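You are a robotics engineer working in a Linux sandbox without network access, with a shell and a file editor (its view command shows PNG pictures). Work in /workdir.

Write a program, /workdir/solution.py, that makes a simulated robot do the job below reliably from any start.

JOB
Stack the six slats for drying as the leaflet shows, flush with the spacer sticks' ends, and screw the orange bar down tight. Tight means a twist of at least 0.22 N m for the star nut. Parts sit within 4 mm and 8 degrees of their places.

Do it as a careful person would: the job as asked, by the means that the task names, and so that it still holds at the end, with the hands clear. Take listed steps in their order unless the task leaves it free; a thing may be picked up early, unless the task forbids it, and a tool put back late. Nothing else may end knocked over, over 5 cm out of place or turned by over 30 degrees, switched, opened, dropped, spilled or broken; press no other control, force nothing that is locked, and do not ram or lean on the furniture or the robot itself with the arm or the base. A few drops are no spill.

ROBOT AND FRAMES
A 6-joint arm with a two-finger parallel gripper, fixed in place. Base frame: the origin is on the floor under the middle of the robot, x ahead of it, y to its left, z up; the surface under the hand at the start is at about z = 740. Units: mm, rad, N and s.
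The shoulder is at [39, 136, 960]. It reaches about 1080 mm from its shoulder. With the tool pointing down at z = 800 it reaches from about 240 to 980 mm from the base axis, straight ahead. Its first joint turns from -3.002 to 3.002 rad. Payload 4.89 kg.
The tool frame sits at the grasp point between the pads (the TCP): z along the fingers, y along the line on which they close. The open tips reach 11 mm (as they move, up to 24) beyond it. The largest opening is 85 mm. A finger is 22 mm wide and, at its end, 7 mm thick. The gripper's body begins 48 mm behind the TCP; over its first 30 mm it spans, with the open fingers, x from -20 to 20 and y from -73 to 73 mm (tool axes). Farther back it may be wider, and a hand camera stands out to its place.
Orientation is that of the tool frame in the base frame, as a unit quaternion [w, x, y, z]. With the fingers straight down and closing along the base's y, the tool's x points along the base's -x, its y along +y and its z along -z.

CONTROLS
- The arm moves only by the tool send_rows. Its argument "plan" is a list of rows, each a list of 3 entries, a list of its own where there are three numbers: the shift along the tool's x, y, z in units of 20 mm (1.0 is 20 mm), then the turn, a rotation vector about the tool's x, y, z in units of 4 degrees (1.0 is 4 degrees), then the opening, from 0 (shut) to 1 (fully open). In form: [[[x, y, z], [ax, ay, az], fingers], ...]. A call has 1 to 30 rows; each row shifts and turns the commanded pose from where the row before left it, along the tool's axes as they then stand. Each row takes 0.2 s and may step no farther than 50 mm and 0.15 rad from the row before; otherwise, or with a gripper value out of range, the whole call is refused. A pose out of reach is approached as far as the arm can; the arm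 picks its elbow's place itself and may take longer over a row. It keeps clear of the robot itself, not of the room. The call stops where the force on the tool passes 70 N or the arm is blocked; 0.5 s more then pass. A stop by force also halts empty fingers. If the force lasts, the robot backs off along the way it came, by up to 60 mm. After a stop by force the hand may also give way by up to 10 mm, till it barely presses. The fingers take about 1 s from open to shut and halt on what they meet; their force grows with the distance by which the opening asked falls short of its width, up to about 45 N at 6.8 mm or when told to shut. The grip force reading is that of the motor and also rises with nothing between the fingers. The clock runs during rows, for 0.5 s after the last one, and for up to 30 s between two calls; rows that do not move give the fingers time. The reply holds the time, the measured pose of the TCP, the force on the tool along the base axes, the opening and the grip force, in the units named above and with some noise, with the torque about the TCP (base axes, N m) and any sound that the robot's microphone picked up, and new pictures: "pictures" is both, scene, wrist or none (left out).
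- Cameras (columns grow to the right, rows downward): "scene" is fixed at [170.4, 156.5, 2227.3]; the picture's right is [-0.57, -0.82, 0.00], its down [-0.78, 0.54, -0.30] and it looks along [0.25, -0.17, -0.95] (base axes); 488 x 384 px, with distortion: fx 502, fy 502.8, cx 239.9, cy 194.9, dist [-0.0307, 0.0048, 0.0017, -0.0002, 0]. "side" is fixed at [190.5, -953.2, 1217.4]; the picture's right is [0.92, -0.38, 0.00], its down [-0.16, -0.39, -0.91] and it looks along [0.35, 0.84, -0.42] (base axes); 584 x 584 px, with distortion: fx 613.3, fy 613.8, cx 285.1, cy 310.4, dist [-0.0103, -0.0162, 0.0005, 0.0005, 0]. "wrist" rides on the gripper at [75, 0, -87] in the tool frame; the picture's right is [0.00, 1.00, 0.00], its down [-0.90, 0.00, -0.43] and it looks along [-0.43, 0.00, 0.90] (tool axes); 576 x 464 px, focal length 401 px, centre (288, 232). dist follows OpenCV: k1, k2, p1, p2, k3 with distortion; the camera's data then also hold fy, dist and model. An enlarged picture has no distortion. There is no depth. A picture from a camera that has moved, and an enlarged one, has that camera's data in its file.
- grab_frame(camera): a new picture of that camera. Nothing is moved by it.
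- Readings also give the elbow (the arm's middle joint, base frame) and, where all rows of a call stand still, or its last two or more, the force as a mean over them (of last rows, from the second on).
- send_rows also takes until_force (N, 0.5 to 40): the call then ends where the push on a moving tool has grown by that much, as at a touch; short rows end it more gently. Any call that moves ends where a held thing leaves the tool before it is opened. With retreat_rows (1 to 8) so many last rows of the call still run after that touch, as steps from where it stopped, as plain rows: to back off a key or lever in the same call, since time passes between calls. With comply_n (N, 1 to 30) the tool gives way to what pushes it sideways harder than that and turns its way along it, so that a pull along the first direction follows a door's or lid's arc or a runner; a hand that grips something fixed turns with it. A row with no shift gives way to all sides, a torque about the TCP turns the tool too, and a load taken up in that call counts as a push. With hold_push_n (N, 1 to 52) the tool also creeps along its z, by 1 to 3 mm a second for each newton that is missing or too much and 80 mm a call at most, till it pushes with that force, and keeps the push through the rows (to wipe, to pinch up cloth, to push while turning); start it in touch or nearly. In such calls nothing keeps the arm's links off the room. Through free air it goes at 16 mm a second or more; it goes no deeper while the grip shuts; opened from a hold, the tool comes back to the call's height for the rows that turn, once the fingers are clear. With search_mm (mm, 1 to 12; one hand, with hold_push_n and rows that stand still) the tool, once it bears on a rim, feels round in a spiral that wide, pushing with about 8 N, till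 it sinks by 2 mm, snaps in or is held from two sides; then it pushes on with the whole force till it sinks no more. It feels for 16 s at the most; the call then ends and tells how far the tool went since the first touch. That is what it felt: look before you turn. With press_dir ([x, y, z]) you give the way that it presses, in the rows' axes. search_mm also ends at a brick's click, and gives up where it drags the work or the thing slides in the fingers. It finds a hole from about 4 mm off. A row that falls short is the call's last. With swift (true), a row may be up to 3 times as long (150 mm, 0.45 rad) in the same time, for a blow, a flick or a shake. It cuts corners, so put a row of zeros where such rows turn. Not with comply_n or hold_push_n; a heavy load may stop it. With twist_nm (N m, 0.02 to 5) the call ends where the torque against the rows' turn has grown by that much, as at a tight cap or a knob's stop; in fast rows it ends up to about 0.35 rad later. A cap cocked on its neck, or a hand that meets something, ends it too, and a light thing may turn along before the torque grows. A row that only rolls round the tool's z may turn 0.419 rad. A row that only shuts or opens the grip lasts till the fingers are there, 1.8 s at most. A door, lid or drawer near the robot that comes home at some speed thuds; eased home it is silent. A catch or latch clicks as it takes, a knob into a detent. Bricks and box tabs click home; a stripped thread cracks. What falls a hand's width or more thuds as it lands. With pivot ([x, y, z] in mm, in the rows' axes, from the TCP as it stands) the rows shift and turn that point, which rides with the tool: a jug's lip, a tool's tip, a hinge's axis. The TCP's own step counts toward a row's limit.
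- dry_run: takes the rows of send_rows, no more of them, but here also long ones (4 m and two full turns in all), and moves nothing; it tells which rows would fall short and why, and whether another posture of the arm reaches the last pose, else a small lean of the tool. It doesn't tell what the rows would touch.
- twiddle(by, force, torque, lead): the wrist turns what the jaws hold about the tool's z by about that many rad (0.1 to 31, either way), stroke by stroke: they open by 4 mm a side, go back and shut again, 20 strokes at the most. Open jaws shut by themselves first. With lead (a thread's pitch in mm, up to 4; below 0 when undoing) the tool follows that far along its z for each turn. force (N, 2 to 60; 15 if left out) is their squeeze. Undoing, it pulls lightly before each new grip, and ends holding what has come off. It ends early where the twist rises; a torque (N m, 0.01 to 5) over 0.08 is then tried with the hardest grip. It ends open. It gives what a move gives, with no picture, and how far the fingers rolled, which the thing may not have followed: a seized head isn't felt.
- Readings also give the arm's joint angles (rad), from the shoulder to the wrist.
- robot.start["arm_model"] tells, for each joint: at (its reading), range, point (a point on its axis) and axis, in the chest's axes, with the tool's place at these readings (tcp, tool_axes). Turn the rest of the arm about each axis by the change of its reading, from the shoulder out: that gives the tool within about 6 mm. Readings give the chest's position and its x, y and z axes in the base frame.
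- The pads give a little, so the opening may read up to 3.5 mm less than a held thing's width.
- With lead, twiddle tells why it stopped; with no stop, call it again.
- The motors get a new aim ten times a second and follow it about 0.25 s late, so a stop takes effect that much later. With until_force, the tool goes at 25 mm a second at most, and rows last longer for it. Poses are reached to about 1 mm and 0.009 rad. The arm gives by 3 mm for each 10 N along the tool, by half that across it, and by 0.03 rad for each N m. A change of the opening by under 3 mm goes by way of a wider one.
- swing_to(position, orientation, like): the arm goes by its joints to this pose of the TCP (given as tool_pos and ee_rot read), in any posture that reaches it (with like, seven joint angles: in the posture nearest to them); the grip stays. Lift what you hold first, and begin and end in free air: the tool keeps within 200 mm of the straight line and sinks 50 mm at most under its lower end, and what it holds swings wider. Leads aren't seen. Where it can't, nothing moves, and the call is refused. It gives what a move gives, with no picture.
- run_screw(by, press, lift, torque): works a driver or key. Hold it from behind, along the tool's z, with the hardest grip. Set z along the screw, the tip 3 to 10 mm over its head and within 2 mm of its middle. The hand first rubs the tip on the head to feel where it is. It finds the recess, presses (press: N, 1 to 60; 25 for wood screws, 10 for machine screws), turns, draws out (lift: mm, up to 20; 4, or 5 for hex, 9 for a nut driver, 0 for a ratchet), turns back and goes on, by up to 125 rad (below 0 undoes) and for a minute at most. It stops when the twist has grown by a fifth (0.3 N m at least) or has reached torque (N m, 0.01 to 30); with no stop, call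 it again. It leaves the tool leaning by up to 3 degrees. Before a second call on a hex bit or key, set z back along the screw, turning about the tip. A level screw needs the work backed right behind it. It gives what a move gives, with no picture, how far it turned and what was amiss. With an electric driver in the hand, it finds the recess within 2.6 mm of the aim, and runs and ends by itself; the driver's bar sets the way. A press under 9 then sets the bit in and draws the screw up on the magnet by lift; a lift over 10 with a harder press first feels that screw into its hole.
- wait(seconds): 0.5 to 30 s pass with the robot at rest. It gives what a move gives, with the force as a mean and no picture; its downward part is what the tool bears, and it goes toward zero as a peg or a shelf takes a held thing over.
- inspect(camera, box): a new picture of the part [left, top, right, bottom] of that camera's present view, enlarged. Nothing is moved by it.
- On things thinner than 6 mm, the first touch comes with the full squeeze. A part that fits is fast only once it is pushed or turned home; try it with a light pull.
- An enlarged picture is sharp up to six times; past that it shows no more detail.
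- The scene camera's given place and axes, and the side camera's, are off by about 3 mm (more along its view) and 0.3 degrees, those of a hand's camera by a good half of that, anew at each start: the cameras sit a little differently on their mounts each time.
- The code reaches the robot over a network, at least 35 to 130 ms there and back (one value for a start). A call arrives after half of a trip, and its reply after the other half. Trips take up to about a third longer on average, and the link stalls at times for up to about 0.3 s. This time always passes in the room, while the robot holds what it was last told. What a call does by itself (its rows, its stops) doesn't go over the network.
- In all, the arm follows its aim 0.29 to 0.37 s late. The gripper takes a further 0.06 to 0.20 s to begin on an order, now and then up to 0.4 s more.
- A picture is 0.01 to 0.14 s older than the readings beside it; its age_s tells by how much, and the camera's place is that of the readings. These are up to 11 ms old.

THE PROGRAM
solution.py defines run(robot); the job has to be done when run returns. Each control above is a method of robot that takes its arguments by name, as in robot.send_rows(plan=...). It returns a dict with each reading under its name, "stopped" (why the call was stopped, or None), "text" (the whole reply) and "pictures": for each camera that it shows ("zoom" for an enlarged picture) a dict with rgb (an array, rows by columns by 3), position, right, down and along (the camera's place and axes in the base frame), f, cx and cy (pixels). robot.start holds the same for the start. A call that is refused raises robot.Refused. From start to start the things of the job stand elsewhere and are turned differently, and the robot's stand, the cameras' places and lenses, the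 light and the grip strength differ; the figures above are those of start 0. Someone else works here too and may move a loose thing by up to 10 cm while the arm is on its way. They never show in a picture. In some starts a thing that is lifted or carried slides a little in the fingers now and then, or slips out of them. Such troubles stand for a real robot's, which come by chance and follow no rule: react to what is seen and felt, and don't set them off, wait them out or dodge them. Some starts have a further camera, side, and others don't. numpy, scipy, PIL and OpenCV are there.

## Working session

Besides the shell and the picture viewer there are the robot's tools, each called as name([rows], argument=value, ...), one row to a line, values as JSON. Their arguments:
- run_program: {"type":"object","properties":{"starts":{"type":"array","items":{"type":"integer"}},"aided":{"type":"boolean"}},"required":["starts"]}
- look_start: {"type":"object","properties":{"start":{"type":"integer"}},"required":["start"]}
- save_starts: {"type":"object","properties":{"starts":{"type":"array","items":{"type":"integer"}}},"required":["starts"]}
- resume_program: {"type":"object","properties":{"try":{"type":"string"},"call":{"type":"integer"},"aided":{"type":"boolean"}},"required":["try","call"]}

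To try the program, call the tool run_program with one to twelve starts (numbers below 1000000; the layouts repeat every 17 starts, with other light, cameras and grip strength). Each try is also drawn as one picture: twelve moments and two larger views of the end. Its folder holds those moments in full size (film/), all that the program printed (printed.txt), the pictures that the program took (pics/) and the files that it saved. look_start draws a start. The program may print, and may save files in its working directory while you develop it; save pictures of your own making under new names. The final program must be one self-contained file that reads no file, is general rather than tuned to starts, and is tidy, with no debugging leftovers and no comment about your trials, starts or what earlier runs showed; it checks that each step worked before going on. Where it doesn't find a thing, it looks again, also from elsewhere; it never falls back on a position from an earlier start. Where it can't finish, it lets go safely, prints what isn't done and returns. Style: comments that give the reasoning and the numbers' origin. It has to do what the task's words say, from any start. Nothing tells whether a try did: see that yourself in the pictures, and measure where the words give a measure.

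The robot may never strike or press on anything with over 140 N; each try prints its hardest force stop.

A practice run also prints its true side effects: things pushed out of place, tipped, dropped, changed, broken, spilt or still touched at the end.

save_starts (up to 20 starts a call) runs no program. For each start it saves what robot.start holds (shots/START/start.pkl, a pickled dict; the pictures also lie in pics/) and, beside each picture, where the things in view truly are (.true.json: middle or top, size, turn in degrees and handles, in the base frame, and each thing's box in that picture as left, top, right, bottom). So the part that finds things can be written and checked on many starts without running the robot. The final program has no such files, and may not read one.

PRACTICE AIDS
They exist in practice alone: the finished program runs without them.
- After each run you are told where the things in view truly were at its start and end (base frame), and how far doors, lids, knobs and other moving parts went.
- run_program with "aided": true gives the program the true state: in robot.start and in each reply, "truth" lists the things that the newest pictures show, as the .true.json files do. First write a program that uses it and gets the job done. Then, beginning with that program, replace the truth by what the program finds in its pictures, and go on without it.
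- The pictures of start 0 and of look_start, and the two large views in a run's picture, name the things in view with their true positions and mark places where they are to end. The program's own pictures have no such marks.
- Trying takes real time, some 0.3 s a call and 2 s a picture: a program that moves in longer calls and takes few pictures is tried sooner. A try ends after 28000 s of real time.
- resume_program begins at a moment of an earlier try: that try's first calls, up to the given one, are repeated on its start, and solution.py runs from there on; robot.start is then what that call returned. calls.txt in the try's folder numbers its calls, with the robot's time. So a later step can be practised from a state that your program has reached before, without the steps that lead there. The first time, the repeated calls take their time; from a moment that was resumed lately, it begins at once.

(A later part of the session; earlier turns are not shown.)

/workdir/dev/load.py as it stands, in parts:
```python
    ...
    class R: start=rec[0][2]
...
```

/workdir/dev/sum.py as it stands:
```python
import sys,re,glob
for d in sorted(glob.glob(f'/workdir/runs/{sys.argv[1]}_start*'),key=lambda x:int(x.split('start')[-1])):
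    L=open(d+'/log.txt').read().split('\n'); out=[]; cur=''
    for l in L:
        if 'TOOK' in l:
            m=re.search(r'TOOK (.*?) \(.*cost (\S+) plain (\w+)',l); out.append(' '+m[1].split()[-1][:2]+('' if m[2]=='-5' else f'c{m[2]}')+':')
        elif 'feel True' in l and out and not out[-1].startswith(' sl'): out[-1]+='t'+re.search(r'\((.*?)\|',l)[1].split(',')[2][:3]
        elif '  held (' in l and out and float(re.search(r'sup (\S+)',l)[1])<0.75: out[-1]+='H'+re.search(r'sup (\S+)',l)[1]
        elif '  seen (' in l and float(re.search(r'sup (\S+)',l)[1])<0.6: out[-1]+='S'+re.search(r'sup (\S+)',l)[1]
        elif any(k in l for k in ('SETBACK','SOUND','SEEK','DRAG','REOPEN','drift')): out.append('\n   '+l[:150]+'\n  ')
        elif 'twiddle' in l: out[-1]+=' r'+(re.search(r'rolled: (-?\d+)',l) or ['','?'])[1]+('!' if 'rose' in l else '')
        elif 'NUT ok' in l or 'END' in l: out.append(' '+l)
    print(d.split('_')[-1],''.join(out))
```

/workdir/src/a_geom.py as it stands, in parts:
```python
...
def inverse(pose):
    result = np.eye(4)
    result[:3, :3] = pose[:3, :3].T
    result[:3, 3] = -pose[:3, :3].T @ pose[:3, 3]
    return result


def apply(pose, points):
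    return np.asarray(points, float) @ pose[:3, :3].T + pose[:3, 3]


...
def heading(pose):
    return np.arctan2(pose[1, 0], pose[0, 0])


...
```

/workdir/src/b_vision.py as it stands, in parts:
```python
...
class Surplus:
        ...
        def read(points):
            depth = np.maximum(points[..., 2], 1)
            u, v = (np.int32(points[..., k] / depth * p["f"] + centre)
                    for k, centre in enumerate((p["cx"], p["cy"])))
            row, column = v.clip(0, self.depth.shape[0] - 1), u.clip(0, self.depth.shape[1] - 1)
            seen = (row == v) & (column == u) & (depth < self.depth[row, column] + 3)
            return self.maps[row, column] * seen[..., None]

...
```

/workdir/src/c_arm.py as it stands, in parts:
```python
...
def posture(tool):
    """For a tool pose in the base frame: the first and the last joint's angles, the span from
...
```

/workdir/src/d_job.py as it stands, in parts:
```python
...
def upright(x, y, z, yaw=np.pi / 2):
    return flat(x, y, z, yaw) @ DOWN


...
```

run_program(starts=[4,5,10,1,7,15], aided=true)

```text
start 4: the program ran to its end; ended at 1246 s after 491 calls; force stops 0; side effects: none; picture: runs/014_start4/film.png
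truly, at the start (base frame, mm): fresh sawn slat middle [329.0, 513.0, 747.0], turned 46.0 degrees; fresh sawn slat middle [601.0, 181.0, 747.0], turned -127.0 degrees; spacer stick middle [413.0, 737.0, 747.0], turned -23.0 degrees; spacer stick middle [668.0, 481.0, 747.0], turned 114.0 degrees; fresh sawn slat middle [243.0, 555.0, 747.0], turned 47.0 degrees; fresh sawn slat middle [706.0, 152.0, 747.0], turned 48.0 degrees; spacer stick middle [474.0, 653.0, 747.0], turned 48.0 degrees; spacer stick middle [898.0, 327.0, 747.0], turned -2.0 degrees; fresh sawn slat middle [203.0, 620.0, 747.0], turned 44.0 degrees; fresh sawn slat middle [896.0, 71.0, 747.0], turned 25.0 degrees; press bar middle [418.0, 318.0, 746.0], turned -43.0 degrees; star nut middle [402.0, 493.0, 751.0], turned -148.0 degrees; star nut middle [671.0, 342.0, 751.0], turned -107.0 degrees
truly, at the end (base frame, mm): fresh sawn slat middle [526.0, 406.0, 829.0], turned -45.0 degrees; fresh sawn slat middle [527.0, 406.0, 771.0], turned 135.0 degrees; spacer stick middle [496.0, 495.0, 786.0], turned 44.0 degrees; spacer stick middle [615.0, 374.0, 814.0], turned 45.0 degrees; fresh sawn slat middle [584.0, 463.0, 800.0], turned -45.0 degrees; fresh sawn slat middle [584.0, 463.0, 829.0], turned -45.0 degrees; spacer stick middle [615.0, 374.0, 786.0], turned 45.0 degrees; spacer stick middle [495.0, 495.0, 815.0], turned -135.0 degrees; fresh sawn slat middle [528.0, 405.0, 800.0], turned -45.0 degrees; fresh sawn slat middle [584.0, 462.0, 771.0], turned -45.0 degrees; press bar middle [556.0, 434.0, 842.0], turned -45.0 degrees; star nut middle [495.0, 495.0, 859.0], turned -31.0 degrees; star nut middle [615.0, 375.0, 859.0], turned -69.0 degrees; leaflet middle [764.0, 631.0, 873.0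], turned -47.0 degrees
truly, parts that move: workshop door lever turns from 0 (shut) to 40 (open) degrees: -0 at the start, -0 to -0 on the way, -0 at the end; brown mailer left inner wall turns from 90 (shut) to 0 (open) degrees: 0 at the start, 0 to 0 on the way, 0 at the end; brown mailer left wall top turns from 90 (shut) to 0 (open) degrees: 0 at the start, 0 to 0 on the way, 0 at the end; brown mailer left back ear turns from 90 (shut) to 0 (open) degrees: 0 at the start, 0 to 0 on the way, 0 at the end; brown mailer left front ear turns from 90 (shut) to 0 (open) degrees: -0 at the start, -0 to -0 on the way, -0 at the end
Trying again: stopped in row 11: the held thing left the tool.
Done: the slats are stacked and both star nuts are tight.

start 5: the program ran to its end; ended at 1299 s after 472 calls; force stops 0; side effects: none; picture: runs/014_start5/film.png
truly, at the start (base frame, mm): fresh sawn slat middle [373.0, 482.0, 747.0], turned 43.0 degrees; fresh sawn slat middle [683.0, 234.0, 747.0], turned 31.0 degrees; spacer stick middle [439.0, 659.0, 747.0], turned -34.0 degrees; spacer stick middle [992.0, 394.0, 747.0], turned 140.0 degrees; fresh sawn slat middle [285.0, 528.0, 747.0], turned -132.0 degrees; fresh sawn slat middle [721.0, 110.0, 747.0], turned 44.0 degrees; spacer stick middle [520.0, 784.0, 747.0], turned -93.0 degrees; spacer stick middle [925.0, 163.0, 747.0], turned -128.0 degrees; fresh sawn slat middle [248.0, 593.0, 747.0], turned 44.0 degrees; fresh sawn slat middle [816.0, -41.0, 747.0], turned 150.0 degrees; press bar middle [461.0, 290.0, 746.0], turned -46.0 degrees; star nut middle [180.0, 636.0, 751.0], turned -65.0 degrees; star nut middle [540.0, 104.0, 751.0], turned -47.0 degrees
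truly, at the end (base frame, mm): fresh sawn slat middle [618.0, 428.0, 800.0], turned -45.0 degrees; fresh sawn slat middle [562.0, 371.0, 771.0], turned -45.0 degrees; spacer stick middle [531.0, 460.0, 786.0], turned 45.0 degrees; spacer stick middle [650.0, 340.0, 814.0], turned -135.0 degrees; fresh sawn slat middle [618.0, 428.0, 829.0], turned 135.0 degrees; fresh sawn slat middle [563.0, 371.0, 829.0], turned -45.0 degrees; spacer stick middle [531.0, 460.0, 815.0], turned -135.0 degrees; spacer stick middle [651.0, 339.0, 786.0], turned -135.0 degrees; fresh sawn slat middle [562.0, 370.0, 800.0], turned -45.0 degrees; fresh sawn slat middle [619.0, 428.0, 771.0], turned 135.0 degrees; press bar middle [590.0, 399.0, 842.0], turned -45.0 degrees; star nut middle [650.0, 340.0, 859.0], turned -69.0 degrees; star nut middle [530.0, 460.0, 859.0], turned -154.0 degrees; leaflet middle [750.0, 611.0, 873.0], turned -49.0 degrees
truly, parts that move: workshop door lever turns from 0 (shut) to 40 (open) degrees: -0 at the start, -0 to -0 on the way, -0 at the end; brown mailer left inner wall turns from 90 (shut) to 0 (open) degrees: 0 at the start, 0 to 0 on the way, 0 at the end; brown mailer left wall top turns from 90 (shut) to 0 (open) degrees: 0 at the start, 0 to 0 on the way, 0 at the end; brown mailer left outer wall turns from 90 (shut) to 0 (open) degrees: 0 at the start, 0 to 0 on the way, 0 at the end; brown mailer left lid wing turns from 90 (shut) to 0 (open) degrees: 0 at the start, 0 to 0 on the way, 0 at the end
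Done: the slats are stacked and both star nuts are tight.

start 10: the program ran to its end; ended at 1538 s after 605 calls; force stops 0; side effects: none; picture: runs/014_start10/film.png
truly, at the start (base frame, mm): fresh sawn slat middle [381.0, 623.0, 747.0], turned 47.0 degrees; fresh sawn slat middle [661.0, 311.0, 747.0], turned 42.0 degrees; spacer stick middle [443.0, 820.0, 747.0], turned -46.0 degrees; spacer stick middle [844.0, 446.0, 747.0], turned -52.0 degrees; fresh sawn slat middle [305.0, 668.0, 747.0], turned 39.0 degrees; fresh sawn slat middle [728.0, 235.0, 747.0], turned -132.0 degrees; spacer stick middle [519.0, 893.0, 747.0], turned -179.0 degrees; spacer stick middle [988.0, 335.0, 747.0], turned -121.0 degrees; fresh sawn slat middle [215.0, 757.0, 747.0], turned 40.0 degrees; fresh sawn slat middle [829.0, 111.0, 747.0], turned 95.0 degrees; press bar middle [470.0, 421.0, 746.0], turned -45.0 degrees; star nut middle [378.0, 514.0, 751.0], turned 41.0 degrees; star nut middle [611.0, 361.0, 751.0], turned 69.0 degrees; workshop door lever middle [-94.0, 573.0, 1021.0], turned to -0.0 degrees (shut 0.0, open 40.0); workshop door middle [-298.0, 369.0, 999.0], turned to 0.0 degrees (shut 0.0, open 100.0)
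truly, at the end (base frame, mm): fresh sawn slat middle [562.0, 512.0, 772.0], turned -45.0 degrees; fresh sawn slat middle [563.0, 512.0, 800.0], turned -45.0 degrees; spacer stick middle [651.0, 480.0, 786.0], turned 45.0 degrees; spacer stick middle [531.0, 601.0, 786.0], turned -135.0 degrees; fresh sawn slat middle [619.0, 569.0, 830.0], turned -45.0 degrees; fresh sawn slat middle [619.0, 568.0, 800.0], turned 135.0 degrees; spacer stick middle [651.0, 481.0, 815.0], turned -135.0 degrees; spacer stick middle [531.0, 601.0, 814.0], turned -136.0 degrees; fresh sawn slat middle [563.0, 512.0, 830.0], turned -45.0 degrees; fresh sawn slat middle [619.0, 569.0, 772.0], turned -45.0 degrees; press bar middle [590.0, 541.0, 844.0], turned -45.0 degrees; star nut middle [530.0, 601.0, 859.0], turned -54.0 degrees; star nut middle [651.0, 481.0, 863.0], turned 45.0 degrees
truly, parts that move: workshop door lever turns from 0 (shut) to 40 (open) degrees: -0 at the start, -0 to -0 on the way, -0 at the end; workshop door turns from 0 (shut) to 100 (open) degrees: 0 at the start, 0 to 0 on the way, 0 at the end; brown mailer left inner wall turns from 90 (shut) to 0 (open) degrees: 0 at the start, 0 to 0 on the way, 0 at the end; brown mailer left wall top turns from 90 (shut) to 0 (open) degrees: 0 at the start, 0 to 0 on the way, 0 at the end; brown mailer left front ear turns from 90 (shut) to 0 (open) degrees: -0 at the start, -0 to -0 on the way, -0 at the end; brown mailer left outer wall turns from 90 (shut) to 0 (open) degrees: 0 at the start, 0 to 0 on the way, 0 at the end; brown mailer left lid wing turns from 90 (shut) to 0 (open) degrees: 0 at the start, 0 to 0 on the way, 0 at the end
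Trying again: stopped in row 12: the held thing left the tool.
Trying again: stopped in row 10: the held thing left the tool.
Trying again: stopped in row 11: the held thing left the tool.
Trying again: a star nut is tight, but not down on the bar.
Done: the slats are stacked and both star nuts are tight.

start 1: the program ran to its end; ended at 1146 s after 408 calls; force stops 0; side effects: none; picture: runs/014_start1/film.png
truly, at the start (base frame, mm): fresh sawn slat middle [136.0, 688.0, 747.0], turned 43.0 degrees; fresh sawn slat middle [444.0, 379.0, 747.0], turned 47.0 degrees; spacer stick middle [295.0, 906.0, 747.0], turned 129.0 degrees; spacer stick middle [747.0, 442.0, 747.0], turned 110.0 degrees; fresh sawn slat middle [87.0, 766.0, 747.0], turned 52.0 degrees; fresh sawn slat middle [503.0, 330.0, 747.0], turned 46.0 degrees; spacer stick middle [235.0, 849.0, 747.0], turned 131.0 degrees; spacer stick middle [638.0, 490.0, 747.0], turned 57.0 degrees; fresh sawn slat middle [7.0, 824.0, 747.0], turned -128.0 degrees; fresh sawn slat middle [614.0, 228.0, 747.0], turned -95.0 degrees; press bar middle [292.0, 439.0, 746.0], turned -41.0 degrees; star nut middle [186.0, 644.0, 751.0], turned 59.0 degrees; star nut middle [424.0, 730.0, 751.0], turned 45.0 degrees
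truly, at the end (base frame, mm): fresh sawn slat middle [407.0, 639.0, 829.0], turned 136.0 degrees; fresh sawn slat middle [406.0, 640.0, 800.0], turned 136.0 degrees; spacer stick middle [439.0, 551.0, 815.0], turned 45.0 degrees; spacer stick middle [318.0, 671.0, 814.0], turned 45.0 degrees; fresh sawn slat middle [406.0, 640.0, 771.0], turned 135.0 degrees; fresh sawn slat middle [350.0, 583.0, 800.0], turned 135.0 degrees; spacer stick middle [438.0, 552.0, 786.0], turned 45.0 degrees; spacer stick middle [317.0, 671.0, 786.0], turned -135.0 degrees; fresh sawn slat middle [350.0, 583.0, 829.0], turned -45.0 degrees; fresh sawn slat middle [349.0, 582.0, 771.0], turned -45.0 degrees; press bar middle [378.0, 611.0, 842.0], turned 135.0 degrees; star nut middle [318.0, 672.0, 859.0], turned -31.0 degrees; star nut middle [438.0, 552.0, 860.0], turned 73.0 degrees
truly, parts that move: workshop door lever turns from 0 (shut) to 40 (open) degrees: -0 at the start, -0 to -0 on the way, -0 at the end; brown mailer left inner wall turns from 90 (shut) to 0 (open) degrees: 0 at the start, 0 to 0 on the way, 0 at the end; brown mailer left wall top turns from 90 (shut) to 0 (open) degrees: 0 at the start, 0 to 0 on the way, 0 at the end; brown mailer left outer wall turns from 90 (shut) to 0 (open) degrees: 0 at the start, 0 to 0 on the way, 0 at the end; brown mailer left lid wing turns from 90 (shut) to 0 (open) degrees: 0 at the start, 0 to 0 on the way, 0 at the end
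Done: the slats are stacked and both star nuts are tight.

start 7: the program ran to its end; ended at 1401 s after 506 calls; force stops 0; side effects: none; picture: runs/014_start7/film.png
truly, at the start (base frame, mm): fresh sawn slat middle [361.0, 476.0, 747.0], turned 48.0 degrees; fresh sawn slat middle [643.0, 167.0, 747.0], turned 44.0 degrees; spacer stick middle [488.0, 595.0, 747.0], turned -48.0 degrees; spacer stick middle [815.0, 352.0, 747.0], turned -71.0 degrees; fresh sawn slat middle [298.0, 553.0, 747.0], turned 46.0 degrees; fresh sawn slat middle [706.0, 107.0, 747.0], turned -140.0 degrees; spacer stick middle [635.0, 557.0, 747.0], turned -56.0 degrees; spacer stick middle [924.0, 263.0, 747.0], turned 82.0 degrees; fresh sawn slat middle [285.0, 665.0, 747.0], turned 36.0 degrees; fresh sawn slat middle [827.0, 43.0, 747.0], turned 29.0 degrees; press bar middle [466.0, 279.0, 746.0], turned -44.0 degrees; star nut middle [381.0, 401.0, 751.0], turned -44.0 degrees; star nut middle [537.0, 160.0, 751.0], turned 53.0 degrees
truly, at the end (base frame, mm): fresh sawn slat middle [562.0, 370.0, 800.0], turned -45.0 degrees; fresh sawn slat middle [562.0, 371.0, 829.0], turned -45.0 degrees; spacer stick middle [531.0, 460.0, 815.0], turned 45.0 degrees; spacer stick middle [651.0, 340.0, 814.0], turned -135.0 degrees; fresh sawn slat middle [562.0, 370.0, 771.0], turned -45.0 degrees; fresh sawn slat middle [618.0, 427.0, 829.0], turned 135.0 degrees; spacer stick middle [531.0, 460.0, 786.0], turned -135.0 degrees; spacer stick middle [651.0, 339.0, 786.0], turned -135.0 degrees; fresh sawn slat middle [619.0, 427.0, 771.0], turned -45.0 degrees; fresh sawn slat middle [619.0, 427.0, 800.0], turned -45.0 degrees; press bar middle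 [590.0, 400.0, 842.0], turned -45.0 degrees; star nut middle [651.0, 339.0, 859.0], turned -80.0 degrees; star nut middle [530.0, 460.0, 860.0], turned 31.0 degrees
truly, parts that move: brown mailer left inner wall turns from 90 (shut) to 0 (open) degrees: 0 at the start, 0 to 0 on the way, 0 at the end; brown mailer left wall top turns from 90 (shut) to 0 (open) degrees: 0 at the start, 0 to 0 on the way, 0 at the end; brown mailer left lid wing turns from 90 (shut) to 0 (open) degrees: 0 at the start, 0 to 0 on the way, 0 at the end; brown mailer left outer wall turns from 90 (shut) to 0 (open) degrees: 0 at the start, 0 to 0 on the way, 0 at the end; brown mailer left front ear turns from 90 (shut) to 0 (open) degrees: -0 at the start, -0 to -0 on the way, -0 at the end
Trying again: the slat does not go into its place.
Done: the slats are stacked and both star nuts are tight.

start 15: the program ran to its end; ended at 1111 s after 453 calls; force stops 0; side effects: none; picture: runs/014_start15/film.png
truly, at the start (base frame, mm): fresh sawn slat middle [501.0, -360.0, 747.0], turned -40.0 degrees; fresh sawn slat middle [197.0, -583.0, 747.0], turned -42.0 degrees; spacer stick middle [605.0, -231.0, 747.0], turned -43.0 degrees; spacer stick middle [374.0, -723.0, 747.0], turned -124.0 degrees; fresh sawn slat middle [519.0, -239.0, 747.0], turned -43.0 degrees; fresh sawn slat middle [96.0, -664.0, 747.0], turned -37.0 degrees; spacer stick middle [732.0, -374.0, 747.0], turned 178.0 degrees; spacer stick middle [244.0, -884.0, 747.0], turned 33.0 degrees; fresh sawn slat middle [629.0, -148.0, 747.0], turned -51.0 degrees; fresh sawn slat middle [61.0, -769.0, 747.0], turned 138.0 degrees; press bar middle [263.0, -423.0, 746.0], turned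 -146.0 degrees; star nut middle [541.0, -577.0, 751.0], turned 155.0 degrees; star nut middle [439.0, -607.0, 751.0], turned -136.0 degrees
truly, at the end (base frame, mm): fresh sawn slat middle [427.0, -549.0, 829.0], turned -135.0 degrees; fresh sawn slat middle [371.0, -492.0, 771.0], turned -135.0 degrees; spacer stick middle [460.0, -461.0, 786.0], turned -45.0 degrees; spacer stick middle [339.0, -581.0, 815.0], turned -45.0 degrees; fresh sawn slat middle [370.0, -492.0, 800.0], turned -135.0 degrees; fresh sawn slat middle [427.0, -549.0, 800.0], turned -135.0 degrees; spacer stick middle [339.0, -580.0, 786.0], turned 135.0 degrees; spacer stick middle [459.0, -460.0, 815.0], turned -45.0 degrees; fresh sawn slat middle [371.0, -491.0, 829.0], turned -135.0 degrees; fresh sawn slat middle [427.0, -549.0, 771.0], turned 45.0 degrees; press bar middle [400.0, -520.0, 843.0], turned 45.0 degrees; star nut middle [460.0, -460.0, 859.0], turned 59.0 degrees; star nut middle [439.0, -607.0, 751.0], turned -136.0 degrees; brown mailer left inner wall middle [-162.0, -930.0, 741.0], turned to 0.0 degrees (shut 90.0, open 0.0); brown mailer left wall top middle [-188.0, -956.0, 741.0], turned to 0.0 degrees (shut 90.0, open 0.0); brown mailer left front ear middle [-289.0, -923.0, 741.0], turned to -0.0 degrees (shut 90.0, open 0.0)
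truly, parts that move: workshop door lever turns from 0 (shut) to 40 (open) degrees: -0 at the start, -0 to -0 on the way, -0 at the end; brown mailer left inner wall turns from 90 (shut) to 0 (open) degrees: 0 at the start, 0 to 0 on the way, 0 at the end; brown mailer left wall top turns from 90 (shut) to 0 (open) degrees: 0 at the start, 0 to 0 on the way, 0 at the end; brown mailer left outer wall turns from 90 (shut) to 0 (open) degrees: 0 at the start, 0 to 0 on the way, 0 at the end; brown mailer left lid wing turns from 90 (shut) to 0 (open) degrees: 0 at the start, 0 to 0 on the way, 0 at the end; brown mailer left front ear turns from 90 (shut) to 0 (open) degrees: -0 at the start, -0 to -0 on the way, -0 at the end
Trying again: the fingers have no room at the star nut.
Trying again: the arm fell short of its aim.
Trying again: the arm fell short of its aim.
Trying again: the arm fell short of its aim.
Trying again: the arm fell short of its aim.
Trying again: the arm fell short of its aim.
Not finished: the arm fell short of its aim. Still to do: star nut.
```

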